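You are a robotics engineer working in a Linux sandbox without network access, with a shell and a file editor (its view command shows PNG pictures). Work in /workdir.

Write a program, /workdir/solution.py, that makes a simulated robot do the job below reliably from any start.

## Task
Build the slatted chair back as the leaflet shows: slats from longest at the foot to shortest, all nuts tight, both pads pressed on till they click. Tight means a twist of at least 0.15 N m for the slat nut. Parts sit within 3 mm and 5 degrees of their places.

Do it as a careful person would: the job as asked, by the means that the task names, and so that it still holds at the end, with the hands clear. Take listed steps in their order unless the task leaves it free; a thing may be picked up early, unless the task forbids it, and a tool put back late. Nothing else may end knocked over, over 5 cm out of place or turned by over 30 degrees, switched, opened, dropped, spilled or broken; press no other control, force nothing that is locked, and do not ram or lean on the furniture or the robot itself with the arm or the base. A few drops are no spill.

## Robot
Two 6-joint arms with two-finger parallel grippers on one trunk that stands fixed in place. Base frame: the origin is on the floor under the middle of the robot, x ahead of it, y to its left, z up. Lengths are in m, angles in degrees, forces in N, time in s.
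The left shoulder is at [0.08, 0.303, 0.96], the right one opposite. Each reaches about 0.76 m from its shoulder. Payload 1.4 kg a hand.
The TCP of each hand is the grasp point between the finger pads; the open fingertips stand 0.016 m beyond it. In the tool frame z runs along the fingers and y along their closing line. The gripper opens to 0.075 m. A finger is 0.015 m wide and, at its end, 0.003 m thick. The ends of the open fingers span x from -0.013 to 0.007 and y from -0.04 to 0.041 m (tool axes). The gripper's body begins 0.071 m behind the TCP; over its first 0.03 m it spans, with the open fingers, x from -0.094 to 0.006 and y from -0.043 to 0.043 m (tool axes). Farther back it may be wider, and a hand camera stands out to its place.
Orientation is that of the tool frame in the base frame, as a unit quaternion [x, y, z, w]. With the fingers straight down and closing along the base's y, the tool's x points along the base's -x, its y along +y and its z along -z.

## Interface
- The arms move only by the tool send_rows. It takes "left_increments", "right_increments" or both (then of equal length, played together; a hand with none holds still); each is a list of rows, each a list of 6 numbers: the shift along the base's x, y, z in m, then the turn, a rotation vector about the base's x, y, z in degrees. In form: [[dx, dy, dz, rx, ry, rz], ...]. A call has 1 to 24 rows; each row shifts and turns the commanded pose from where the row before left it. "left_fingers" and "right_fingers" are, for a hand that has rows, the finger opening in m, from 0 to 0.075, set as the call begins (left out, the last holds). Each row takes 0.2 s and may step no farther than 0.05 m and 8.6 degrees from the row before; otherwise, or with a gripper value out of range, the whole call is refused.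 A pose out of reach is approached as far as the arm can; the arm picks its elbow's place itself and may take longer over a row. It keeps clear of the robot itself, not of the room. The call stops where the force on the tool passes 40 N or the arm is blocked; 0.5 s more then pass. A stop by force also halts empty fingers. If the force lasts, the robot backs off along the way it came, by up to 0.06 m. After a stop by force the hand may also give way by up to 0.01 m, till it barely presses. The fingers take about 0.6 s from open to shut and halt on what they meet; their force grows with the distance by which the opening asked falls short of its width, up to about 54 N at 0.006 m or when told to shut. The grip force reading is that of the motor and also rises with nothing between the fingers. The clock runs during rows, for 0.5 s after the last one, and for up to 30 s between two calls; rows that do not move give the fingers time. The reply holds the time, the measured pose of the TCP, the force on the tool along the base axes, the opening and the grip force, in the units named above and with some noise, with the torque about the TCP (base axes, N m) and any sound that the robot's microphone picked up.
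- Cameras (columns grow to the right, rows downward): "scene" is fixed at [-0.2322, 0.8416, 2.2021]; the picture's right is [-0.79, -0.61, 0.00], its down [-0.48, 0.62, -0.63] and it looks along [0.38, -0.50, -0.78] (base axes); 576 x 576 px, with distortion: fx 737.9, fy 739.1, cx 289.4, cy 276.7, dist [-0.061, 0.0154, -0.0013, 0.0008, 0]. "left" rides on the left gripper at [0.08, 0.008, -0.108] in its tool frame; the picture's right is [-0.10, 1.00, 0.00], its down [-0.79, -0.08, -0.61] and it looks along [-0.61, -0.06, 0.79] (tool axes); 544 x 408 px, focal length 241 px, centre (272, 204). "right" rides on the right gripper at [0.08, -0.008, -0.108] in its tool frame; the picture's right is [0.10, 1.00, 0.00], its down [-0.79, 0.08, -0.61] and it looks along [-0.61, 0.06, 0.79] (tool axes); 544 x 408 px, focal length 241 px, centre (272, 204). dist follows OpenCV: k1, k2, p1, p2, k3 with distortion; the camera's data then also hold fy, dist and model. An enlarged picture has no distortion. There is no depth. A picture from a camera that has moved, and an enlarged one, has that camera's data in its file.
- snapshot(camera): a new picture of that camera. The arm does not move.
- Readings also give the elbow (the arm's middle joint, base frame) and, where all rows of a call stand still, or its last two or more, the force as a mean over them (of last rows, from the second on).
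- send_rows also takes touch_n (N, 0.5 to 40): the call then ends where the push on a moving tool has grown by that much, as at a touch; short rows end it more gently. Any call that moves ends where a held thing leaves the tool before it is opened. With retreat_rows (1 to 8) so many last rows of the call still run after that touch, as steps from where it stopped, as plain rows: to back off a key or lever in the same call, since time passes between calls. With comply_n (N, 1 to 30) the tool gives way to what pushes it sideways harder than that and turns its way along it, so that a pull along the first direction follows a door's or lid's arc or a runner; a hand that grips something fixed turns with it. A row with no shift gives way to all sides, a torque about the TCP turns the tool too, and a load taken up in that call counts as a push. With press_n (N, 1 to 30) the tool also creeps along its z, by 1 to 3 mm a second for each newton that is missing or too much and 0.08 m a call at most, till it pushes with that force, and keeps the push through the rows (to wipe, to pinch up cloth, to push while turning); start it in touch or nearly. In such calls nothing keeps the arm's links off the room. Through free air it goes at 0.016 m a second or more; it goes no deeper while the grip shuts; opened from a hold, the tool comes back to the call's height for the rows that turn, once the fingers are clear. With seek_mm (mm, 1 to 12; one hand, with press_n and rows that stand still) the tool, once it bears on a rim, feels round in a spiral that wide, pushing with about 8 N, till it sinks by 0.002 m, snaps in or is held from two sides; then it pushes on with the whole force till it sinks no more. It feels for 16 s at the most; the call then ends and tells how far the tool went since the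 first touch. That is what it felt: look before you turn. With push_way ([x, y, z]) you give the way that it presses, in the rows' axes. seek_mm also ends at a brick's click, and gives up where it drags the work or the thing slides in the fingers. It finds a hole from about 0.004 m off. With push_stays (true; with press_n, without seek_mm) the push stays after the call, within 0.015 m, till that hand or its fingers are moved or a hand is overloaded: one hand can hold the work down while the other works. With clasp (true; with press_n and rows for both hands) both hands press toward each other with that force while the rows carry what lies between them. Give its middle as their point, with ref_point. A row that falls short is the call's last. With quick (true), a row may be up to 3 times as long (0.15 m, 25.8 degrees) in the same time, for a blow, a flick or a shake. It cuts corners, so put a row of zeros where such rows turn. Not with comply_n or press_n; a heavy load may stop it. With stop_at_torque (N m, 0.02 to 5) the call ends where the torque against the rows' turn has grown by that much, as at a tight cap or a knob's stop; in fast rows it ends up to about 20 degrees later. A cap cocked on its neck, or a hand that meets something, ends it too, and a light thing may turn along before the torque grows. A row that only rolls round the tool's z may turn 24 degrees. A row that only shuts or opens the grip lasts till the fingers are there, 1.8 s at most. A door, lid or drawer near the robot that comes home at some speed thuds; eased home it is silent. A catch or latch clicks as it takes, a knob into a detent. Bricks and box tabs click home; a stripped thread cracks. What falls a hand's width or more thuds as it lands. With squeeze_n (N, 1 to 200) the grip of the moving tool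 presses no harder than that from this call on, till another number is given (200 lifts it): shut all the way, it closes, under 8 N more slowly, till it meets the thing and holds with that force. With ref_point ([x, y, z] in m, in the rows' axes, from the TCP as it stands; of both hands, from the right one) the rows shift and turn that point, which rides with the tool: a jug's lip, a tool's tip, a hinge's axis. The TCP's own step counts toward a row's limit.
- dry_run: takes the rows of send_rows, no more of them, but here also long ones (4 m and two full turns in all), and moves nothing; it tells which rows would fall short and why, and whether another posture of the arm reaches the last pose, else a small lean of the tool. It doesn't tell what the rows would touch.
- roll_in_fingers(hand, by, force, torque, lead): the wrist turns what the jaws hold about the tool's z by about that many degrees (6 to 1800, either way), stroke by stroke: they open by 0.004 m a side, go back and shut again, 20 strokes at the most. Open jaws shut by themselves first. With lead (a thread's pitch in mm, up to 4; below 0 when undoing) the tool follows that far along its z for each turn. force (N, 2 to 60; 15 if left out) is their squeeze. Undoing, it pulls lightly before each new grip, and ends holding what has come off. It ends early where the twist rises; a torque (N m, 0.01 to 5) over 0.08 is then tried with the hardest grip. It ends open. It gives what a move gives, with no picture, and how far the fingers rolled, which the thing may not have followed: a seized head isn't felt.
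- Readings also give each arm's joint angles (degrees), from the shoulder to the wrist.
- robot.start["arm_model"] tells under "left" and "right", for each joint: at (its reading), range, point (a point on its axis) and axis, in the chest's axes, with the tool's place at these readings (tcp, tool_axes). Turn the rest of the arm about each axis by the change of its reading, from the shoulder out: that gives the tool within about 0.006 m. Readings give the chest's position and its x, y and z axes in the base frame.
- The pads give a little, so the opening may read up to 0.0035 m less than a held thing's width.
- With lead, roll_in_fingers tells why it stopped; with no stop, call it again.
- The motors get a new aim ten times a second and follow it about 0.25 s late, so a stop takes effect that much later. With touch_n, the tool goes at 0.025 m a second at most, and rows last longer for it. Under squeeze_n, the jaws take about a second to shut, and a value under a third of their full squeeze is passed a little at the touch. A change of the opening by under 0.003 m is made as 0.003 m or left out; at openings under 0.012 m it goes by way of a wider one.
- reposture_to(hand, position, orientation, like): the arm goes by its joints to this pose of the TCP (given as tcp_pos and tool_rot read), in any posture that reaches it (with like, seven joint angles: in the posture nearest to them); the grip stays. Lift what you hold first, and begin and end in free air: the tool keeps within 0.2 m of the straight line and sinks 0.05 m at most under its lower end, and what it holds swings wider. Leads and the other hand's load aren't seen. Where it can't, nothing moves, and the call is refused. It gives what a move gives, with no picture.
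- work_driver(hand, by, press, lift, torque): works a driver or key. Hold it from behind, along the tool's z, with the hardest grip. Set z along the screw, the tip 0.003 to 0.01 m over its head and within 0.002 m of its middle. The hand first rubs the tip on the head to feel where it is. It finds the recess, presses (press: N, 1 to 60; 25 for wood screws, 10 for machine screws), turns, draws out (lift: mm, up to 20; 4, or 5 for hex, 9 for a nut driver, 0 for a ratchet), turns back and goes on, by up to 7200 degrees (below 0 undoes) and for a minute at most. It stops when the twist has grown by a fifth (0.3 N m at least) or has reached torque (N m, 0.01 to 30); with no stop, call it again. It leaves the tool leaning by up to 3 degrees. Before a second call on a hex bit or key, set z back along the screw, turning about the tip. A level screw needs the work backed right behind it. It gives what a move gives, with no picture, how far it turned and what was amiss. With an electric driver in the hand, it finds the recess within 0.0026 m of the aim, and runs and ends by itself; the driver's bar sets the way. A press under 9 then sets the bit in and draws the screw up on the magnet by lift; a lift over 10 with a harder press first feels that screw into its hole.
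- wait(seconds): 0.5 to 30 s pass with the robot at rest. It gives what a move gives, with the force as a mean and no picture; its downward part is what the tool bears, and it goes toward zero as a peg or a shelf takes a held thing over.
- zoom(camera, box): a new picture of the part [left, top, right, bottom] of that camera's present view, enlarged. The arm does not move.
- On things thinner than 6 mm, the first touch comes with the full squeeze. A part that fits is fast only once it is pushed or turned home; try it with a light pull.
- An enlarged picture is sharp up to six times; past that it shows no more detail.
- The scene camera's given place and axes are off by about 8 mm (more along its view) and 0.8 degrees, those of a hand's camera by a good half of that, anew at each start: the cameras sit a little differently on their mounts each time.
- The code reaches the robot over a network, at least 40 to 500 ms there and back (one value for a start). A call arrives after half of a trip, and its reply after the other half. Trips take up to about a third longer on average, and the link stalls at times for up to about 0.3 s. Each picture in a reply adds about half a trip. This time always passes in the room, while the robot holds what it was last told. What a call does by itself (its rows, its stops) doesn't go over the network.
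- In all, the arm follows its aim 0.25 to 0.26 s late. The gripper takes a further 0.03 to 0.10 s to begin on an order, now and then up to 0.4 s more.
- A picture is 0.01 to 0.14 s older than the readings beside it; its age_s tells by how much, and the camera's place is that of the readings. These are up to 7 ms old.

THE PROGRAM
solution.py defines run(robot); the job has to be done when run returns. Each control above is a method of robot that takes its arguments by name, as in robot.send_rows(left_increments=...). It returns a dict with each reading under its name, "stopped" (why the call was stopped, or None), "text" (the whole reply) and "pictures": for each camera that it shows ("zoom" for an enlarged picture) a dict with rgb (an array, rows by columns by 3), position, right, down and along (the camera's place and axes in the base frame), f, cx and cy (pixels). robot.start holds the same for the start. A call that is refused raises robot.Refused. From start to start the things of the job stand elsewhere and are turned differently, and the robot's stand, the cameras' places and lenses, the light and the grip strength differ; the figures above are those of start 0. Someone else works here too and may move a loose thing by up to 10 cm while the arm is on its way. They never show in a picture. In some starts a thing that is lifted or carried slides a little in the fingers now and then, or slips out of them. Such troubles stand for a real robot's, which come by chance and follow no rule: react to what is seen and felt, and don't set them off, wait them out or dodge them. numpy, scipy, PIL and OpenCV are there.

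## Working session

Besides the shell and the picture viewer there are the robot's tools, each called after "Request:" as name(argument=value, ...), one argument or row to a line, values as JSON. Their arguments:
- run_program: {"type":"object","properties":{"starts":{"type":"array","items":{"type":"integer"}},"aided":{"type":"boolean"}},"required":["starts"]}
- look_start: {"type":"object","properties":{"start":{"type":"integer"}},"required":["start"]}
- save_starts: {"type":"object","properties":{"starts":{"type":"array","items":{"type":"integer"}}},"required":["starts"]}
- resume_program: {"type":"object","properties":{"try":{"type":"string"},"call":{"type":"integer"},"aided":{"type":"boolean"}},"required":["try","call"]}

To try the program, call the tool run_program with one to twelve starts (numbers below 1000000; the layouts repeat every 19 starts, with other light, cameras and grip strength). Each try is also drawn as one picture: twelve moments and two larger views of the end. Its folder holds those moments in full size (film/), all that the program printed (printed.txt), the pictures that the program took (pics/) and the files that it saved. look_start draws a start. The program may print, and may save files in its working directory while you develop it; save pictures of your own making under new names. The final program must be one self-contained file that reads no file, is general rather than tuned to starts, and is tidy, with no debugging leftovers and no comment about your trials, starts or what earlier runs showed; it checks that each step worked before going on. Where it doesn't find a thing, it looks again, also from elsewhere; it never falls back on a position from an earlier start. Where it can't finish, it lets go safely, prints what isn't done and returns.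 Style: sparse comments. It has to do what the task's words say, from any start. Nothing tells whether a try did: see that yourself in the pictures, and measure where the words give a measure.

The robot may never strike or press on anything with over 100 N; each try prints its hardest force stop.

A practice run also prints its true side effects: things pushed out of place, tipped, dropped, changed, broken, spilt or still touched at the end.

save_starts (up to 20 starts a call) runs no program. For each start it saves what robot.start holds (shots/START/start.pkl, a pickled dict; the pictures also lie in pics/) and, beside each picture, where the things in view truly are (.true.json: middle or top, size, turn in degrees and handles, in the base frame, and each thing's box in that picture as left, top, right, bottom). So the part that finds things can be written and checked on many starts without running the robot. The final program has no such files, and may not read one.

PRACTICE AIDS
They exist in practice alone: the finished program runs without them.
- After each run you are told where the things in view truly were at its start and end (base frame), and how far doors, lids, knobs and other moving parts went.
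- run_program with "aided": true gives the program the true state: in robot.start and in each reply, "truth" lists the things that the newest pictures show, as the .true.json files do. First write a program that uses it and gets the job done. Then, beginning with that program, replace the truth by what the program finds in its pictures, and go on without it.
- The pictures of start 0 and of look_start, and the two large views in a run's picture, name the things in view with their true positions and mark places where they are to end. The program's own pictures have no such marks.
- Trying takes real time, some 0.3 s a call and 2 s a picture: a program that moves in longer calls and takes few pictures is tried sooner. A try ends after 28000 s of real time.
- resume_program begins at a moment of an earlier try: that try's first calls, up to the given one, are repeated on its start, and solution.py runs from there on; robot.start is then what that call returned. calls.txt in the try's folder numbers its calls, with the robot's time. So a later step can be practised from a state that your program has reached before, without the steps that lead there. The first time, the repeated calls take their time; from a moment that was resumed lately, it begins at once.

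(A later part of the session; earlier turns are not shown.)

Request:
run_program(
  starts=[0,1,6,7,14,8],
  aided=true,
)

```text
start 0: the program ran to its end; ended at 1655 s after 971 calls; force stops 0; side effects: back nut2 is still touched; picture: runs/030_start0/film.png
truly, at the start (base frame, m): backrest spine middle [0.431, -0.107, 0.764], turned -90.0 degrees; rubber buffer middle [0.367, -0.435, 0.746], turned -90.0 degrees; extra long slat middle [0.431, 0.128, 0.778], turned -90.0 degrees; rubber buffer middle [0.357, -0.541, 0.746], turned -58.0 degrees; long slat middle [0.431, 0.338, 0.774], turned -90.0 degrees; rubber buffer middle [0.431, -0.474, 0.755], turned -90.0 degrees; medium slat middle [0.431, 0.268, 0.772], turned -90.0 degrees; rubber buffer middle [0.35, -0.339, 0.746], turned 82.0 degrees; short slat middle [0.431, 0.198, 0.769], turned -90.0 degrees; slat nut middle [0.494, -0.346, 0.762], turned -90.0 degrees; slat nut middle [0.494, -0.41, 0.762], turned -90.0 degrees; slat nut middle [0.494, -0.474, 0.762], turned -90.0 degrees; slat nut middle [0.494, -0.538, 0.762], turned -90.0 degrees; lumbar pad middle [0.568, -0.382, 0.763], turned 0.0 degrees; lumbar pad middle [0.568, -0.502, 0.763], turned 0.0 degrees; slat board middle [0.431, 0.233, 0.753], turned -90.0 degrees
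truly, at the end (base frame, m): backrest spine middle [0.341, -0.109, 0.764], turned -90.0 degrees; rubber buffer middle [0.342, -0.02, 0.762], turned -90.0 degrees; extra long slat middle [0.342, -0.02, 0.785], turned -90.0 degrees; rubber buffer middle [0.341, -0.18, 0.762], turned -90.0 degrees; long slat middle [0.342, -0.101, 0.781], turned -90.0 degrees; rubber buffer middle [0.341, -0.1, 0.762], turned -90.0 degrees; medium slat middle [0.341, -0.18, 0.779], turned -90.0 degrees; rubber buffer middle [0.341, -0.26, 0.762], turned 90.0 degrees; short slat middle [0.341, -0.26, 0.776], turned -90.0 degrees; slat nut middle [0.342, -0.02, 0.789], turned -25.0 degrees; slat nut middle [0.341, -0.021, 0.804], turned -46.0 degrees; lumbar pad middle [0.567, -0.382, 0.763], turned 0.0 degrees; lumbar pad middle [0.567, -0.502, 0.763], turned 0.0 degrees; slat board middle [0.43, 0.232, 0.753], turned -90.0 degrees; backrest leaflet middle [0.721, -0.107, 0.873], turned -90.0 degrees
Trying again: the medium slat does not go on.
Trying again: the nut does not sit well.
Trying again: the nut does not sit well.
Trying again: there is no way to take the nut.
Trying again: the fingers do not get down beside the nut.
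Trying again: the nut does not go on.
Trying again: the nut does not go on.
Trying again: the robot refused: row 1 steps farther than a row can; nothing moved.
FAILED Trouble('it went wrong too often')

start 1: the program ran to its end; ended at 1226 s after 654 calls; force stops 0; side effects: none; picture: runs/030_start1/film.png
truly, at the start (base frame, m): backrest spine middle [0.325, 0.001, 0.764], turned -92.0 degrees; rubber buffer middle [0.233, -0.436, 0.746], turned -80.0 degrees; extra long slat middle [0.325, 0.234, 0.778], turned -90.0 degrees; rubber buffer middle [0.239, -0.327, 0.746], turned 45.0 degrees; long slat middle [0.325, 0.444, 0.774], turned -90.0 degrees; rubber buffer middle [0.34, -0.405, 0.755], turned -128.0 degrees; medium slat middle [0.325, 0.374, 0.772], turned -90.0 degrees; rubber buffer middle [0.227, -0.218, 0.746], turned 89.0 degrees; short slat middle [0.325, 0.304, 0.769], turned -90.0 degrees; slat nut middle [0.388, -0.24, 0.762], turned -90.0 degrees; slat nut middle [0.388, -0.304, 0.762], turned -90.0 degrees; slat nut middle [0.388, -0.368, 0.762], turned -90.0 degrees; slat nut middle [0.38, -0.458, 0.756], turned -121.0 degrees; lumbar pad middle [0.462, -0.276, 0.763], turned 0.0 degrees; lumbar pad middle [0.462, -0.396, 0.763], turned 0.0 degrees; buffer board middle [0.4, -0.336, 0.751], turned -90.0 degrees
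truly, at the end (base frame, m): backrest spine middle [0.325, 0.001, 0.764], turned -92.0 degrees; rubber buffer middle [0.325, 0.009, 0.762], turned 88.0 degrees; extra long slat middle [0.337, 0.193, 0.765], turned -92.0 degrees; rubber buffer middle [0.322, -0.071, 0.762], turned 88.0 degrees; long slat middle [0.325, 0.444, 0.774], turned -90.0 degrees; rubber buffer middle [0.328, 0.089, 0.762], turned -92.0 degrees; medium slat middle [0.325, 0.374, 0.772], turned -90.0 degrees; rubber buffer middle [0.319, -0.151, 0.762], turned 88.0 degrees; short slat middle [0.325, 0.304, 0.769], turned -90.0 degrees; slat nut middle [0.388, -0.24, 0.762], turned -90.0 degrees; slat nut middle [0.388, -0.304, 0.762], turned -90.0 degrees; slat nut middle [0.388, -0.368, 0.762], turned -90.0 degrees; slat nut middle [0.38, -0.458, 0.756], turned -121.0 degrees; lumbar pad middle [0.462, -0.276, 0.763], turned 0.0 degrees; lumbar pad middle [0.462, -0.396, 0.763], turned 0.0 degrees; buffer board middle [0.4, -0.336, 0.751], turned -90.0 degrees
Trying again: the buffer is not where it was.
Trying again: the buffer is not where it was.
Trying again: the buffer is not where it was.
Trying again: no extra long slat is to be seen within reach.
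Trying again: no extra long slat is to be seen within reach.
Trying again: no extra long slat is to be seen within reach.
Trying again: no extra long slat is to be seen within reach.
Trying again: the extra long slat slipped out of the left hand.
Trying again: no extra long slat is to be seen within reach.
Trying again: no extra long slat is to be seen within reach.
FAILED Trouble('it went wrong too often')

start 6: the program ran to its end; ended at 1301 s after 550 calls; force stops 0; side effects: none; picture: runs/030_start6/film.png
truly, at the start (base frame, m): backrest spine middle [0.501, 0.034, 0.764], turned -90.0 degrees; rubber buffer middle [0.412, -0.188, 0.746], turned 66.0 degrees; extra long slat middle [0.501, 0.269, 0.778], turned -90.0 degrees; rubber buffer middle [0.404, -0.373, 0.746], turned 85.0 degrees; long slat middle [0.501, 0.479, 0.774], turned -90.0 degrees; rubber buffer middle [0.442, -0.312, 0.746], turned -38.0 degrees; medium slat middle [0.501, 0.409, 0.772], turned -90.0 degrees; rubber buffer middle [0.501, -0.397, 0.755], turned -90.0 degrees; short slat middle [0.501, 0.339, 0.769], turned -90.0 degrees; slat nut middle [0.564, -0.205, 0.762], turned -90.0 degrees; slat nut middle [0.564, -0.269, 0.762], turned -90.0 degrees; slat nut middle [0.564, -0.333, 0.762], turned -90.0 degrees; slat nut middle [0.564, -0.397, 0.762], turned -90.0 degrees; lumbar pad middle [0.638, -0.241, 0.763], turned 0.0 degrees; lumbar pad middle [0.638, -0.361, 0.763], turned 0.0 degrees; slat board middle [0.501, 0.374, 0.753], turned -90.0 degrees
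truly, at the end (base frame, m): backrest spine middle [0.411, 0.031, 0.764], turned -90.0 degrees; rubber buffer middle [0.411, -0.04, 0.762], turned 90.0 degrees; extra long slat middle [0.501, 0.269, 0.778], turned -90.0 degrees; rubber buffer middle [0.411, -0.121, 0.762], turned 90.0 degrees; long slat middle [0.501, 0.479, 0.774], turned -90.0 degrees; rubber buffer middle [0.41, 0.12, 0.762], turned 90.0 degrees; medium slat middle [0.501, 0.409, 0.772], turned -90.0 degrees; rubber buffer middle [0.411, 0.04, 0.762], turned -90.0 degrees; short slat middle [0.501, 0.339, 0.769], turned -90.0 degrees; slat nut middle [0.564, -0.205, 0.762], turned -90.0 degrees; slat nut middle [0.564, -0.269, 0.762], turned -90.0 degrees; slat nut middle [0.564, -0.333, 0.762], turned -90.0 degrees; slat nut middle [0.564, -0.397, 0.762], turned -90.0 degrees; lumbar pad middle [0.638, -0.241, 0.763], turned 0.0 degrees; lumbar pad middle [0.638, -0.361, 0.763], turned 0.0 degrees; buffer board middle [0.576, -0.301, 0.751], turned -90.0 degrees
Trying again: no extra long slat is to be seen within reach.
Trying again: no extra long slat is to be seen within reach.
Trying again: no extra long slat is to be seen within reach.
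Trying again: no extra long slat is to be seen within reach.
Trying again: no extra long slat is to be seen within reach.
Trying again: no extra long slat is to be seen within reach.
Trying again: no extra long slat is to be seen within reach.
FAILED Trouble('it went wrong too often')

start 7: the program ran to its end; ended at 812 s after 490 calls; force stops 0; side effects: back pad1 is still touched; picture: runs/030_start7/film.png
truly, at the start (base frame, m): backrest spine middle [0.358, 0.11, 0.764], turned -94.0 degrees; rubber buffer middle [0.36, -0.216, 0.755], turned -167.0 degrees; extra long slat middle [0.36, 0.34, 0.778], turned -90.0 degrees; rubber buffer middle [0.266, -0.237, 0.746], turned -170.0 degrees; long slat middle [0.36, 0.55, 0.774], turned -90.0 degrees; rubber buffer middle [0.3, -0.166, 0.746], turned 155.0 degrees; medium slat middle [0.36, 0.48, 0.772], turned -90.0 degrees; rubber buffer middle [0.36, -0.326, 0.755], turned -90.0 degrees; short slat middle [0.36, 0.41, 0.769], turned -90.0 degrees; slat nut middle [0.423, -0.134, 0.762], turned -90.0 degrees; slat nut middle [0.406, -0.185, 0.756], turned -141.0 degrees; slat nut middle [0.423, -0.262, 0.762], turned -90.0 degrees; slat nut middle [0.423, -0.326, 0.762], turned -90.0 degrees; lumbar pad middle [0.497, -0.17, 0.763], turned 0.0 degrees; lumbar pad middle [0.497, -0.29, 0.763], turned 0.0 degrees; buffer board middle [0.435, -0.23, 0.751], turned -90.0 degrees
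truly, at the end (base frame, m): backrest spine middle [0.34, 0.108, 0.764], turned -95.0 degrees; rubber buffer middle [0.341, 0.116, 0.762], turned -95.0 degrees; extra long slat middle [0.36, 0.34, 0.778], turned -90.0 degrees; rubber buffer middle [0.266, -0.237, 0.746], turned -170.0 degrees; long slat middle [0.36, 0.55, 0.774], turned -90.0 degrees; rubber buffer middle [0.258, -0.125, 0.746], turned 155.0 degrees; medium slat middle [0.36, 0.48, 0.772], turned -90.0 degrees; rubber buffer middle [0.348, 0.196, 0.762], turned 84.0 degrees; short slat middle [0.36, 0.41, 0.769], turned -90.0 degrees; slat nut middle [0.43, -0.137, 0.762], turned -90.0 degrees; slat nut middle [0.411, -0.187, 0.756], turned -141.0 degrees; slat nut middle [0.429, -0.265, 0.762], turned -90.0 degrees; slat nut middle [0.429, -0.329, 0.762], turned -90.0 degrees; lumbar pad middle [0.504, -0.173, 0.763], turned 0.0 degrees; lumbar pad middle [0.504, -0.293, 0.763], turned -3.0 degrees; buffer board middle [0.442, -0.233, 0.751], turned -90.0 degrees
Trying again: the fingers did not close on the buffer.
Trying again: the right hand does not reach.
Trying again: there is no way to take the buffer.
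Trying again: the fingers do not get down beside the buffer.
Trying again: the fingers do not get down beside the buffer.
Trying again: the fingers do not get down beside the buffer.
Trying again: the fingers do not get down beside the buffer.
Trying again: the buffer is not where it was.
Trying again: the fingers do not get down beside the buffer.
FAILED Trouble('it went wrong too often')

start 14: the program ran to its end; ended at 1109 s after 569 calls; force stops 0; side effects: none; picture: runs/030_start14/film.png
truly, at the start (base frame, m): backrest spine middle [0.428, 0.103, 0.764], turned -88.0 degrees; rubber buffer middle [0.373, -0.228, 0.746], turned 125.0 degrees; extra long slat middle [0.431, 0.34, 0.778], turned -90.0 degrees; rubber buffer middle [0.419, -0.187, 0.755], turned -44.0 degrees; long slat middle [0.431, 0.55, 0.774], turned -90.0 degrees; rubber buffer middle [0.373, -0.132, 0.746], turned -49.0 degrees; medium slat middle [0.431, 0.48, 0.772], turned -90.0 degrees; rubber buffer middle [0.349, -0.322, 0.746], turned 16.0 degrees; short slat middle [0.431, 0.41, 0.769], turned -90.0 degrees; slat nut middle [0.494, -0.134, 0.762], turned -90.0 degrees; slat nut middle [0.494, -0.198, 0.762], turned -90.0 degrees; slat nut middle [0.494, -0.262, 0.762], turned -90.0 degrees; slat nut middle [0.494, -0.326, 0.762], turned -90.0 degrees; lumbar pad middle [0.588, -0.138, 0.763], turned -138.0 degrees; lumbar pad middle [0.568, -0.29, 0.763], turned 0.0 degrees; buffer board middle [0.506, -0.23, 0.751], turned -90.0 degrees
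truly, at the end (base frame, m): backrest spine middle [0.333, 0.098, 0.764], turned -89.0 degrees; rubber buffer middle [0.336, -0.054, 0.762], turned 92.0 degrees; extra long slat middle [0.431, 0.34, 0.778], turned -90.0 degrees; rubber buffer middle [0.334, 0.026, 0.762], turned -89.0 degrees; long slat middle [0.431, 0.55, 0.774], turned -90.0 degrees; rubber buffer middle [0.331, 0.186, 0.762], turned 91.0 degrees; medium slat middle [0.431, 0.48, 0.772], turned -90.0 degrees; rubber buffer middle [0.332, 0.106, 0.762], turned 92.0 degrees; short slat middle [0.431, 0.41, 0.769], turned -90.0 degrees; slat nut middle [0.494, -0.134, 0.762], turned -90.0 degrees; slat nut middle [0.494, -0.198, 0.762], turned -90.0 degrees; slat nut middle [0.494, -0.262, 0.762], turned -90.0 degrees; slat nut middle [0.494, -0.326, 0.762], turned -90.0 degrees; lumbar pad middle [0.588, -0.138, 0.763], turned -138.0 degrees; lumbar pad middle [0.568, -0.29, 0.763], turned 0.0 degrees; buffer board middle [0.506, -0.23, 0.751], turned -90.0 degrees
Trying again: no extra long slat is to be seen within reach.
Trying again: no extra long slat is to be seen within reach.
Trying again: no extra long slat is to be seen within reach.
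Trying again: no extra long slat is to be seen within reach.
Trying again: no extra long slat is to be seen within reach.
Trying again: no extra long slat is to be seen within reach.
Trying again: no extra long slat is to be seen within reach.
FAILED Trouble('it went wrong too often')

start 8: the program ran to its end; ended at 1876 s after 1372 calls; force stops 0; side effects: back nut0 is still touched; back nut3 is still touched; picture: runs/030_start8/film.png
truly, at the start (base frame, m): backrest spine middle [0.466, -0.001, 0.764], turned -90.0 degrees; rubber buffer middle [0.384, -0.369, 0.746], turned -140.0 degrees; extra long slat middle [0.466, 0.234, 0.778], turned -90.0 degrees; rubber buffer middle [0.387, -0.224, 0.746], turned -52.0 degrees; long slat middle [0.466, 0.444, 0.774], turned -90.0 degrees; rubber buffer middle [0.367, -0.302, 0.746], turned 42.0 degrees; medium slat middle [0.466, 0.374, 0.772], turned -90.0 degrees; rubber buffer middle [0.405, -0.436, 0.746], turned 47.0 degrees; short slat middle [0.466, 0.304, 0.769], turned -90.0 degrees; slat nut middle [0.529, -0.24, 0.762], turned -90.0 degrees; slat nut middle [0.529, -0.304, 0.762], turned -90.0 degrees; slat nut middle [0.529, -0.368, 0.762], turned -90.0 degrees; slat nut middle [0.529, -0.432, 0.762], turned -90.0 degrees; lumbar pad middle [0.603, -0.276, 0.763], turned 0.0 degrees; lumbar pad middle [0.603, -0.396, 0.763], turned 0.0 degrees; slat board middle [0.466, 0.339, 0.753], turned -90.0 degrees
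truly, at the end (base frame, m): backrest spine middle [0.374, -0.003, 0.764], turned -91.0 degrees; extra long slat middle [0.377, 0.085, 0.785], turned -91.0 degrees; rubber buffer middle [0.373, -0.074, 0.762], turned -91.0 degrees; long slat middle [0.375, 0.005, 0.781], turned -91.0 degrees; rubber buffer middle [0.375, 0.005, 0.762], turned 89.0 degrees; medium slat middle [0.374, -0.075, 0.779], turned -91.0 degrees; rubber buffer middle [0.376, 0.086, 0.762], turned 89.0 degrees; short slat middle [0.372, -0.155, 0.776], turned -91.0 degrees; slat nut middle [0.379, 0.085, 0.804], turned -1.0 degrees; slat nut middle [0.529, -0.304, 0.762], turned -90.0 degrees; slat nut middle [0.529, -0.368, 0.762], turned -90.0 degrees; slat nut middle [0.376, 0.086, 0.789], turned -12.0 degrees; lumbar pad middle [0.603, -0.276, 0.763], turned 0.0 degrees; lumbar pad middle [0.603, -0.396, 0.763], turned 0.0 degrees; slat board middle [0.466, 0.339, 0.753], turned -90.0 degrees; backrest leaflet middle [0.76, 0.001, 0.873], turned -88.0 degrees
Trying again: the views of the spine do not agree.
Trying again: the nut is not on its seat.
Trying again: the nut does not go on.
Trying again: the nut does not go on.
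Trying again: the robot refused: row 1 steps farther than a row can; nothing moved.
Trying again: the nut does not go on.
Trying again: the nut does not go on.
Trying again: the nut does not go on.
FAILED Trouble('it went wrong too often')
```

```bash
cd /workdir; for s in 0 1 6 7 14 8; do echo "--- $s"; grep "TOUCH\|calibrated\|pulled" runs/030_start$s/trace.txt | sed 's/array//g' | cut -c1-215; done
```

```text
--- 0
  52  146.0 calibrated [ 411.08 -109.96  743.36] yaw -90.9 slope 0.0 [([-0.23, -0.22,  7.33, -0.37, -0.7 , -0.52]), ([ 2.88,  1.22, -4.08,  0.21, -0.85, -0.27])]
  64  174.3 pulled [ 320.8  -110.46  743.95] yaw -91.4 slope 0.2
  73  194.8 TOUCH left tips by last look [-59.38   8.17  17.94] by this look [-60.12   8.2   18.43] F [-0.4   0.8   3.97] 0.76 eye [-0.23 -0.22  7.33] mount [1.78 0.97 0.57]
  81  213.8 TOUCH right tips by last look [100.97   7.31  18.34] by this look [101.53   7.06  18.7 ] F [-0.4   0.83  6.68] 0.74 eye [ 2.88  1.22 -4.08] mount [ 1.37  5.08 -8.53]
--- 1
  50  124.1 calibrated [309.49  -4.33 745.34] yaw -93.3 slope 0.0 [([-5.97, -3.14,  6.71, -0.43, -0.11, -0.53]), ([3.65, 2.45, 5.11, 0.11, 0.41, 0.19])]
  50  124.1 pulled [309.49  -4.33 745.34] yaw -93.3 slope 0.0
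  58  139.8 TOUCH left tips by last look [-56.71   7.78  19.02] by this look [-58.22   8.41  19.43] F [ 0.75 -0.01  6.95] 0.73 eye [-5.97 -3.14  6.71] mount [-0.36  7.2   3.39]
  66  155.3 TOUCH right tips by last look [102.8    7.21  18.25] by this look [104.     7.41  18.5 ] F [-0.46 -0.45  6.66] 0.74 eye [3.65 2.45 5.11] mount [ 1.96 -1.36 -2.55]
--- 6
  68  185.6 calibrated [478.9   30.89 747.56] yaw -90.3 slope 0.0 [([-6.05,  0.59, 12.24, -0.22, -0.79, -0.46]), ([-1.04, -1.19, 10.26,  0.24,  0.05, -0.19])]
  82  220.9 pulled [388.8   25.64 749.35] yaw -90.1 slope 0.8
  88  230.9 TOUCH left tips by last look [-56.71   9.79  16.43] by this look [-56.02   9.78  18.75] F [ 0.2  -0.05  4.25] 0.75 eye [-6.05  0.59 12.24] mount [3.72 3.44 8.56]
  97  248.9 TOUCH right tips by last look [102.06   7.43  18.72] by this look [102.67   6.97  19.44] F [ 0.68 -0.05  5.8 ] 0.73 eye [-1.04 -1.19 10.26] mount [-2.23 -1.81  3.4 ]
--- 7
  53  141.9 calibrated [336.53 109.25 746.29] yaw -94.4 slope 0.0 [([ 2.42, -1.26,  3.32, -0.35, -0.66, -0.29]), ([ 2.93,  2.48,  0.86,  0.45, -0.98,  0.06])]
  65  166.8 pulled [317.32 109.14 747.73] yaw -96.0 slope 0.2
  73  185.5 TOUCH left tips by last look [-58.05   7.56  18.17] by this look [-59.09   7.19  18.89] F [ 0.07 -0.62  6.69] 0.75 eye [ 2.42 -1.26  3.32] mount [ 0.61  2.37 -4.11]
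  82  204.8 TOUCH right tips by last look [101.92   7.52  18.43] by this look [103.14   7.37  18.83] F [0.36 0.56 6.2 ] 0.74 eye [2.93 2.48 0.86] mount [ 2.32  1.8  -4.55]
--- 14
  60  142.6 calibrated [420.33 103.51 745.88] yaw -89.0 slope 0.0 [([-3.6 ,  0.43, 10.61, -0.14, -0.89,  0.08]), ([ 1.79,  2.71,  4.9 ,  0.14, -0.17,  0.13])]
  74  173.5 pulled [325.78  97.51 747.43] yaw -89.3 slope 0.2
  80  182.2 TOUCH left tips by last look [-59.9    7.54  17.33] by this look [-59.23   7.73  18.26] F [0.87 0.76 5.97] 0.75 eye [-3.6   0.43 10.61] mount [2.39 2.38 5.03]
  89  198.5 TOUCH right tips by last look [101.78   7.17  19.07] by this look [104.04   6.9   19.56] F [-0.27 -0.11  5.74] 0.72 eye [1.79 2.71 4.9 ] mount [ 1.79 -0.27 -3.02]
--- 8
 117  289.0 calibrated [446.5   -0.3  745.69] yaw -89.9 slope 0.0 [([-4.15, -2.57,  3.66,  0.29, -0.76, -0.11]), ([ 6.17, -0.15, -0.03,  0.17, -0.29,  0.19])]
 129  312.7 pulled [354.14  -3.22 747.74] yaw -91.1 slope 0.3
 138  330.5 TOUCH left tips by last look [-56.74   6.11  18.45] by this look [-57.05   6.08  18.93] F [-0.97  0.13  3.88] 0.75 eye [-4.15 -2.57  3.66] mount [-0.58  8.87 -0.42]
 146  346.1 TOUCH right tips by last look [100.04   6.64  19.67] by this look [100.68   4.86  19.89] F [-0.27  0.46  6.15] 0.72 eye [ 6.17 -0.15 -0.03] mount [ 0.64 -0.31 -8.91]
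```

```bash
cd /workdir; for s in 0 1 6 7 14 8; do echo "--- $s"; grep "=====" runs/030_start$s/trace.txt | awk '{printf "%s@%s/%d ", $4 $5,$1,$2}'; echo; grep "sight: part" runs/030_start$s/trace.txt >/dev/null; grep "=====\|landed" runs/030_start$s/trace.txt | awk '/=====/{printf " | "} /landed/{for(i=1;i<=NF;i++) if($i=="pulses") printf "%s ", $(i+1)}'; echo; done
```

```text
--- 0
buffer1@82/216 buffer2@129/289 buffer3@174/364 buffer4@216/432 extralong@249/486 longslat@284/549 mediumslat@330/651 mediumslat@453/835 shortslat@478/867 nut1@529/963 nut1@562/1019 nut1@612/1125 nut1@626/1153 nut1@670/1222 nut1@815/1436 nut1@953/1632 
 | 4 6  | 4 4  | 3 2  | 4  | 4  | 2  | 2 3 8 8 7 4 5 3  | 6  | 2  | 3  | 5  |  |  | 4 10 6 8 10 8 7 10  | 10 10 5 10 5 10 10 6  | 
--- 1
buffer1@67/156 buffer2@113/210 buffer3@187/298 buffer4@219/339 buffer4@243/362 buffer4@271/392 buffer4@322/452 extralong@381/516 extralong@419/619 extralong@457/721 extralong@495/822 extralong@533/923 extralong@567/1007 extralong@611/1117 
 | 7 2  | 9 10 6  | 3  |  |  |  | 3  |  |  |  |  |  |  | 
--- 6
buffer1@98/251 buffer2@135/303 buffer3@186/375 buffer4@227/432 extralong@262/480 extralong@304/601 extralong@346/718 extralong@387/835 extralong@428/951 extralong@469/1070 extralong@510/1188 
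 | 8  | 9 4  | 3  | 6  |  |  |  |  |  |  | 
--- 7
buffer1@83/207 buffer1@98/241 buffer1@118/286 buffer2@158/353 buffer3@216/438 buffer3@231/461 buffer3@278/526 buffer3@326/591 buffer3@375/658 buffer3@419/722 buffer3@453/763 
 |  |  | 3  | 4 5 3  |  |  |  |  |  |  | 
--- 14
buffer1@90/200 buffer2@141/266 buffer3@195/331 buffer4@241/386 extralong@275/425 extralong@318/527 extralong@360/624 extralong@402/722 extralong@444/817 extralong@486/915 extralong@529/1013 
 | 6 5  | 2 3 3  | 4 4  | 5  |  |  |  |  |  |  | 
--- 8
buffer1@147/347 buffer2@232/447 buffer3@273/501 buffer4@315/555 extralong@358/609 longslat@391/658 mediumslat@444/757 shortslat@480/808 nut1@511/852 nut1@553/912 nut1@707/1097 nut1@837/1248 nut1@958/1387 nut1@1093/1544 nut1@1243/1730 
 | 5 9 7 10  | 2 2  | 3 2  | 3 3  | 2  | 4  | 6  | 1  | 10  | 9 8 10 9 6 9 10 10  | 10 5 6 10 3 10 6 7  | 10 10 10 10 10 10  | 10 8 4 6 8 10 9 6  | 4 10 10 10 10 10 10 10  | 10 10 4 4 4 4 10 10 
```

```bash
cd /workdir && ls && wc -l src/*.py
```

```text
dev
pics
runs
shots
solution.py
src
start0
tmp
   85 src/a_math.py
  202 src/b_shapes.py
  208 src/c_vision.py
  266 src/d_arm.py
  167 src/e_parts.py
  169 src/f_job.py
  389 src/g_job.py
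 1486 total
```

```bash
cd /workdir && cat src/a_math.py src/b_shapes.py
```

```text
import itertools
import re
from dataclasses import dataclass

import cv2
import numpy as np
from scipy.spatial import ConvexHull
from scipy.spatial.transform import Rotation

MM = 1e-3
DEG = np.pi / 180
UP = np.array([0., 0., 1.])


def rot(v):
    return cv2.Rodrigues(np.array(v, float))[0]


def rotvec(R):
    return Rotation.from_matrix(R).as_rotvec()


def unit(v):
    return v / (np.linalg.norm(v, axis=-1, keepdims=True) + 1e-12)


def pose(R=np.eye(3), p=(0, 0, 0)):
    T = np.eye(4)
    T[:3, :3], T[:3, 3] = R, p
    return T


def shift(x=0, y=0, z=0):
    return pose(p=np.array([x, y, z]) * MM)


def turn(x=0, y=0, z=0):
    return pose(rot(np.array([x, y, z]) * DEG))


def inv(T):
    return pose(T[:3, :3].T, -T[:3, :3].T @ T[:3, 3])


def move(T, P):
    return P @ T[:3, :3].T + T[:3, 3]


def nudge(T, x):
    """T shifted by x[:3] and turned about its own origin by x[3:], both in the parent's axes."""
    return pose(rot(x[3:6]) @ T[:3, :3], T[:3, 3] + x[:3])


def gap(A, B):
    """The nudge that takes B to A."""
    return np.r_[A[:3, 3] - B[:3, 3], rotvec(A[:3, :3] @ B[:3, :3].T)]


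def norm(v):
    return float(np.linalg.norm(v))


def heading(T):
    return np.arctan2(T[1, 0] - T[0, 1], T[0, 0] + T[1, 1]) / DEG


def slope(T):
    return np.arccos(np.clip(T[2, 2], -1, 1)) / DEG


def level(T):
    return pose(p=T[:3, 3]) @ turn(z=heading(T))


def down(yaw=0, tilt=0, lean=0):
    """Fingers down; tilt swings their tips forward, lean along the closing line."""
    return turn(z=yaw) @ turn(x=lean) @ turn(y=180 - tilt)


def spread(R, mm, deg):
    """Covariance of a pose from its deviations along the axes R."""
    B = np.kron(np.eye(2), R[:3, :3])
    return B @ np.diag(np.r_[np.ones(3) * mm * MM, np.ones(3) * deg * DEG] ** 2) @ B.T


def ring(w, h, r, z, at=(0, 0), n=5):
    """A rounded rectangle, anticlockwise."""
    a = (np.arange(4)[:, None] + np.linspace(0, 1, n)).ravel() * np.pi / 2
    corners = np.repeat([[1, 1], [-1, 1], [-1, -1], [1, -1]], n, 0) * [w / 2 - r, h / 2 - r]
    return np.c_[corners + r * np.c_[np.cos(a), np.sin(a)] + at, np.full(4 * n, z)]


def circle(r, z, at=(0, 0), n=20, lobes=0):
    a = np.arange(n) * 2 * np.pi / n
    r = r - lobes * np.cos(8 * a)
    return np.c_[r * np.cos(a) + at[0], r * np.sin(a) + at[1], np.full(n, z)]


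class Shape:
    """The edges of a thing and the convex solids that hide them; built in mm, kept in m."""
    NONE, OUTLINE, CREASE, CORNER = range(4)

    def __init__(self, step):
        self.step, self.rows, self.solids, self.holes = step, [], [], []

    def edge(self, a, b, n1, n2, kind, through=-1, step=None):
        n = max(1, int(norm(b - a) / (step or self.step) + .3))
        for t in (np.arange(n) + .5) / n:
            self.rows.append(np.r_[(a + t * (b - a)) * MM, unit(b - a), n1, n2, kind, through])

    def loft(self, rings, kinds, sides=True, step=None, solid=True):
        R = np.array(rings, float)
        E = np.roll(R, -1, 1) - R
        N = unit(np.cross(E[:-1] + E[1:], R[1:] - R[:-1]))
        for i, kind in enumerate(kinds):
            for j in range(R.shape[1] if kind else 0):
                below = N[i - 1, j] if i else UP if kind == self.CORNER else -UP
                self.edge(R[i, j], R[i, j] + E[i, j], N[i, j] if i < len(N) else UP, below, kind, step=step)
        for i, j in np.ndindex(N.shape[:2] if sides else 0):
            if norm(R[i + 1, j] - R[i, j]) > 3:
                self.edge(R[i, j], R[i + 1, j], N[i, j], N[i, j - 1], self.OUTLINE)
        if solid:
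            self.solid(R.reshape(-1, 3))

    def solid(self, points):
        self.solids.append(np.unique(ConvexHull(points * MM).equations.round(6), axis=0))

    def hole(self, top, bottom=None):
        N = unit(np.cross(UP, np.roll(top, -1, 0) - top))
        for j in range(len(top)):
            self.edge(top[j - 1], top[j], UP, N[j - 1], self.CREASE, -2)
            if bottom is not None:
                self.edge(bottom[j - 1], bottom[j], N[j - 1], -UP, self.OUTLINE, len(self.holes))
        if bottom is not None:
            self.holes.append((top * MM, N, bottom[0, 2] * MM))

    def finish(self, inside=(), outside=()):
        """inside and outside are groups of points that have, and have not, the thing's colour."""
        A = np.array(self.rows)
        self.P, self.D, self.N1, self.N2 = A[:, :3], A[:, 3:6], A[:, 6:9], A[:, 9:12]
        self.kind, self.through = A[:, 12], A[:, 13]
        self.probes = [(np.array(group) * MM, wanted) for groups, wanted in ((inside, 1), (outside, 0)) for group in groups]
        return self

    def hides(self, eye, P, grow=-.3):
        hidden = np.zeros(len(P), bool)
        for planes in self.solids:
            rate = (eye - P) @ planes[:, :3].T
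            t = (grow * MM - P @ planes[:, :3].T - planes[:, 3]) / np.where(np.abs(rate) < 1e-9, 1e-9, rate)
            hidden |= np.where(rate < -1e-9, t, 0).max(1).clip(0) < np.where(rate >= -1e-9, t, 1).min(1).clip(None, 1)
        for hole in self.holes:
            hidden &= ~(self.through_hole(hole, eye, P, grow / 2) & self.through_hole(hole, eye, P, grow / 2, True))
        return hidden

    @staticmethod
    def through_hole(hole, eye, P, margin, lower=False):
        """Whether the rays from P to the eye pass the hole's upper or lower mouth."""
        top, N, bottom = hole
        rise = np.maximum((bottom if lower else top[0, 2]) - P[:, 2:], 0)
        mouth = P + (eye - P) * rise / (eye - P)[:, 2:]
        return ((mouth[:, None] - top) * N).sum(2).min(1) > margin * MM

    def touches(self, P, grow):
        return any(((P @ planes[:, :3].T + planes[:, 3]).max(1) < grow * MM).any() for planes in self.solids)

    def visible(self, eye):
        ray = unit(eye - self.P)
        a, b = (ray * self.N1).sum(1), (ray * self.N2).sum(1)
        seen = np.where(self.kind == self.CORNER, np.minimum(a, b) > .05,
                        (a * b < 0) | ((self.kind == self.CREASE) & (np.minimum(a, b) > 0)))
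        plain = np.where(seen & (self.through == -1))[0]
        seen[plain] = ~self.hides(eye, self.P[plain])
        for k, hole in enumerate(self.holes):
            i = np.where(seen & (self.through == k))[0]
            seen[i] = self.through_hole(hole, eye, self.P[i], .5)
        return seen


POSTS = -88.5 + 80 * np.arange(4)
BAR_TOP, POST_TOP, STUD_TOP, FOOT_TOP = 16, 35.2, 49.3, 10
BUFFER_HEIGHT, SLAT_HEIGHT, KEY_FOOT, KEY_TOP, KEY_AT = 12, 6.6, 18.3, 28, 75


def spine_shape():
    s = Shape(2)
    s.loft([ring(309.8, 56.3, 20, z, (26.6, 0), 7) for z in (0, BAR_TOP)], [s.NONE, s.CREASE], False, 4)
    s.loft([ring(56, 100.3, 10, z, (-153.5, 0)) for z in (0, FOOT_TOP)], [s.NONE, s.CREASE], False, 4)
    for y in (-33, 0, 33):
        s.hole(circle(4.35, FOOT_TOP, (-158.5, y), 10))
    for x in POSTS:
        s.loft([ring(19.8, 13.8, 2, BAR_TOP, (x, 0), 3), ring(19.8, 13.8, 2, POST_TOP - 1, (x, 0), 3),
                ring(17.8, 11.8, 1, POST_TOP, (x, 0), 3)], [s.CORNER, s.CREASE, s.CREASE])
        s.loft([circle(r, z, (x, 0), 12) for r, z in ((2.73, POST_TOP), (2.73, STUD_TOP - 1), (1.83, STUD_TOP))],
               [s.NONE, s.OUTLINE, s.CREASE])
    inside = [(x, 20, BAR_TOP) for x in POSTS + [40, 40, 40, 22]] + [(x, 41, FOOT_TOP) for x in (-172, -136)] + [(174, 6, BAR_TOP)]
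    outside = [(x, 42, 8) for x in POSTS + 40] + [(194, 8, 8), (-194, 30, 5), (-153, 63, 5), (-113, 44, 5)]
    return s.finish(*([np.vstack([points, np.array(points) * [1, -1, 1]])] for points in (inside, outside)))


def buffer_shape():
    s = Shape(1.5)
    s.loft([ring(36 - 2 * inset, 32 - 2 * inset, 5 - inset, z) for inset, z in ((.5, 0), (0, .5), (0, 11.5), (.5, 12))],
           [s.OUTLINE, s.OUTLINE, s.CREASE, s.CREASE])
    s.hole(ring(21.4, 15.4, 1, 11.5, n=2), ring(21.4, 15.4, 1, .5, n=2))
    return s.finish([ring(29, 24, 6, 12, n=3)], [ring(54, 50, 16, 6, n=3)])


def nut_shape():
    s = Shape(1.5)
    s.loft([circle(r, z, n=48, lobes=.63) for r, z in ((12.58, 4.85), (12.58, 13.45), (12.03, 14))],
           [s.OUTLINE, s.CREASE, s.CREASE], False, solid=False)
    s.solid(np.vstack([circle(12, z) for z in (4.85, 13.4)]))
    s.hole(circle(3.93, 14, n=14))
    s.hole(circle(3.44, 13.4, n=14))
    return s.finish([circle(8, 14, n=12)], [circle(22, 9, n=12)])


def pad_shape():
    s = Shape(2.5)
    rings = [ring(70, 47.9, 15.2, 0), ring(74, 52.5, 17.3, 13.6)]
    for a in np.radians([0, 25, 50, 70, 90]):
        inset = 9.8 * (1 - np.cos(a))
        rings.append(ring(74 - 2 * inset, 52.5 - 2 * inset, 17.3 - .8 * inset, 18.5 + 10.5 * np.sin(a)))
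    s.loft(rings, [s.OUTLINE, s.CREASE] + [s.OUTLINE] * 5)
    return s.finish([np.vstack([ring(58, 38, 14, 26, n=3), circle(5, 29, n=6)])], [ring(100, 78, 30, 14, n=3)])


def bow(x):
    """How far a slat has risen at x from its middle."""
    return 15.3 * (np.maximum(np.abs(x) - 31, 0) / 100) ** 2


def slat_shape(length, keys):
    s, end = Shape(4), length / 2 - 12.8
    quarter = np.array([(x, 20) for x in np.linspace(0, end, 9)[:-1]]
                       + [(end + 12.8 * np.sin(a), 7.2 + 12.8 * np.cos(a)) for a in np.linspace(0, np.pi / 2, 5)])
    half = np.vstack([quarter, quarter[:0:-1] * [1, -1]])
    rim = np.vstack([half, -half])[::-1]
    rim = np.c_[rim, bow(rim[:, 0])]
    for a, b in zip(rim, np.roll(rim, -1, 0)):
        x = (a[0] + b[0]) / 2
        out, top = unit(np.cross(b - a, UP)), unit(np.array([bow(x - .5) - bow(x + .5), 0, 1]))
        s.edge(a + SLAT_HEIGHT * UP, b + SLAT_HEIGHT * UP, top, out, s.CREASE, -2)
        s.edge(a, b, out, -top, s.OUTLINE, -2)
    for low, high in itertools.pairwise(np.array([-1, -.55, -.2, .2, .55, 1]) * length / 2):
        s.solid(np.array([(x, y, bow(x) + z) for x in (low, high) for y in (-20, 20) for z in (0, SLAT_HEIGHT)]))
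    s.step = 1.5
    s.hole(ring(15, 20.9, 1, SLAT_HEIGHT, n=2), ring(15, 20.9, 1, 0, n=2))
    for x in keys:
        s.loft([ring(39.2, 31.7, 2, z, (x, 0), 2) for z in (5, KEY_FOOT)], [s.NONE, s.CREASE], False)
        s.loft([ring(23.8, 10, 1.5, KEY_FOOT, (x, 0), 2), ring(23.8, 10, 1.5, KEY_TOP - 1.5, (x, 0), 2),
                ring(20.8, 7, 1, KEY_TOP, (x, 0), 2)], [s.CORNER, s.CREASE, s.CREASE])

    def across(x, z):
        return [(x, y, bow(x) + z) for y in (-6, 0, 6)]
    body = [(x, y, bow(x) + SLAT_HEIGHT) for x in (-110, -45, -20, 20, 45, 110) for y in (-14, 14) if abs(x) < end]
    return s.finish([body] + [across(way * (length / 2 - 6), SLAT_HEIGHT) for way in (-1, 1)],
                    [circle(3, SLAT_HEIGHT, n=4)] + [across(way * (length / 2 + 7), 3) for way in (-1, 1)])


def finger_pieces(width):
    """The convex pieces of both fingers in the tool frame, each as two rings."""
    sections = ((-71, -60, 11, 3, 31), (-45, -50, 11, 3, 17.9), (-14.4, -29.2, 8.1, 0, 6.9), (16, -6, 6.1, 0, 2.74))
    pieces = []
    for side in (-1, 1):
        rings = [np.array([(x, side * (width / 2 + y), z) for x, y in ((x0, y0), (x1, y0), (x1, y1), (x0, y1))])[::side]
                 for z, x0, x1, y0, y1 in sections]
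        pieces += itertools.pairwise(rings)
    return pieces


def hand_points(width):
    """Points on the fingers, the body and the camera's case, in the tool frame."""
    rings = [a + t * (b - a) for a, b in finger_pieces(width) for t in np.linspace(0, 1, 9)]
    rings += [(r + np.roll(r, 1, 0)) / 2 for r in rings]
    hull = [(x, y, -71) for x in range(-94, 7, 10) for y in range(-44, 45, 11)]
    case = [(x, y, -92) for x in range(60, 101, 10) for y in range(-30, 31, 10)]
    return np.vstack(rings + [hull, case]) * MM


def fingers_shape(width):
    s = Shape(1.5)
    for k, rings in enumerate(finger_pieces(width)):
        s.loft(rings, [s.NONE, s.OUTLINE if k % 3 == 2 else s.NONE])
    return s.finish()
```

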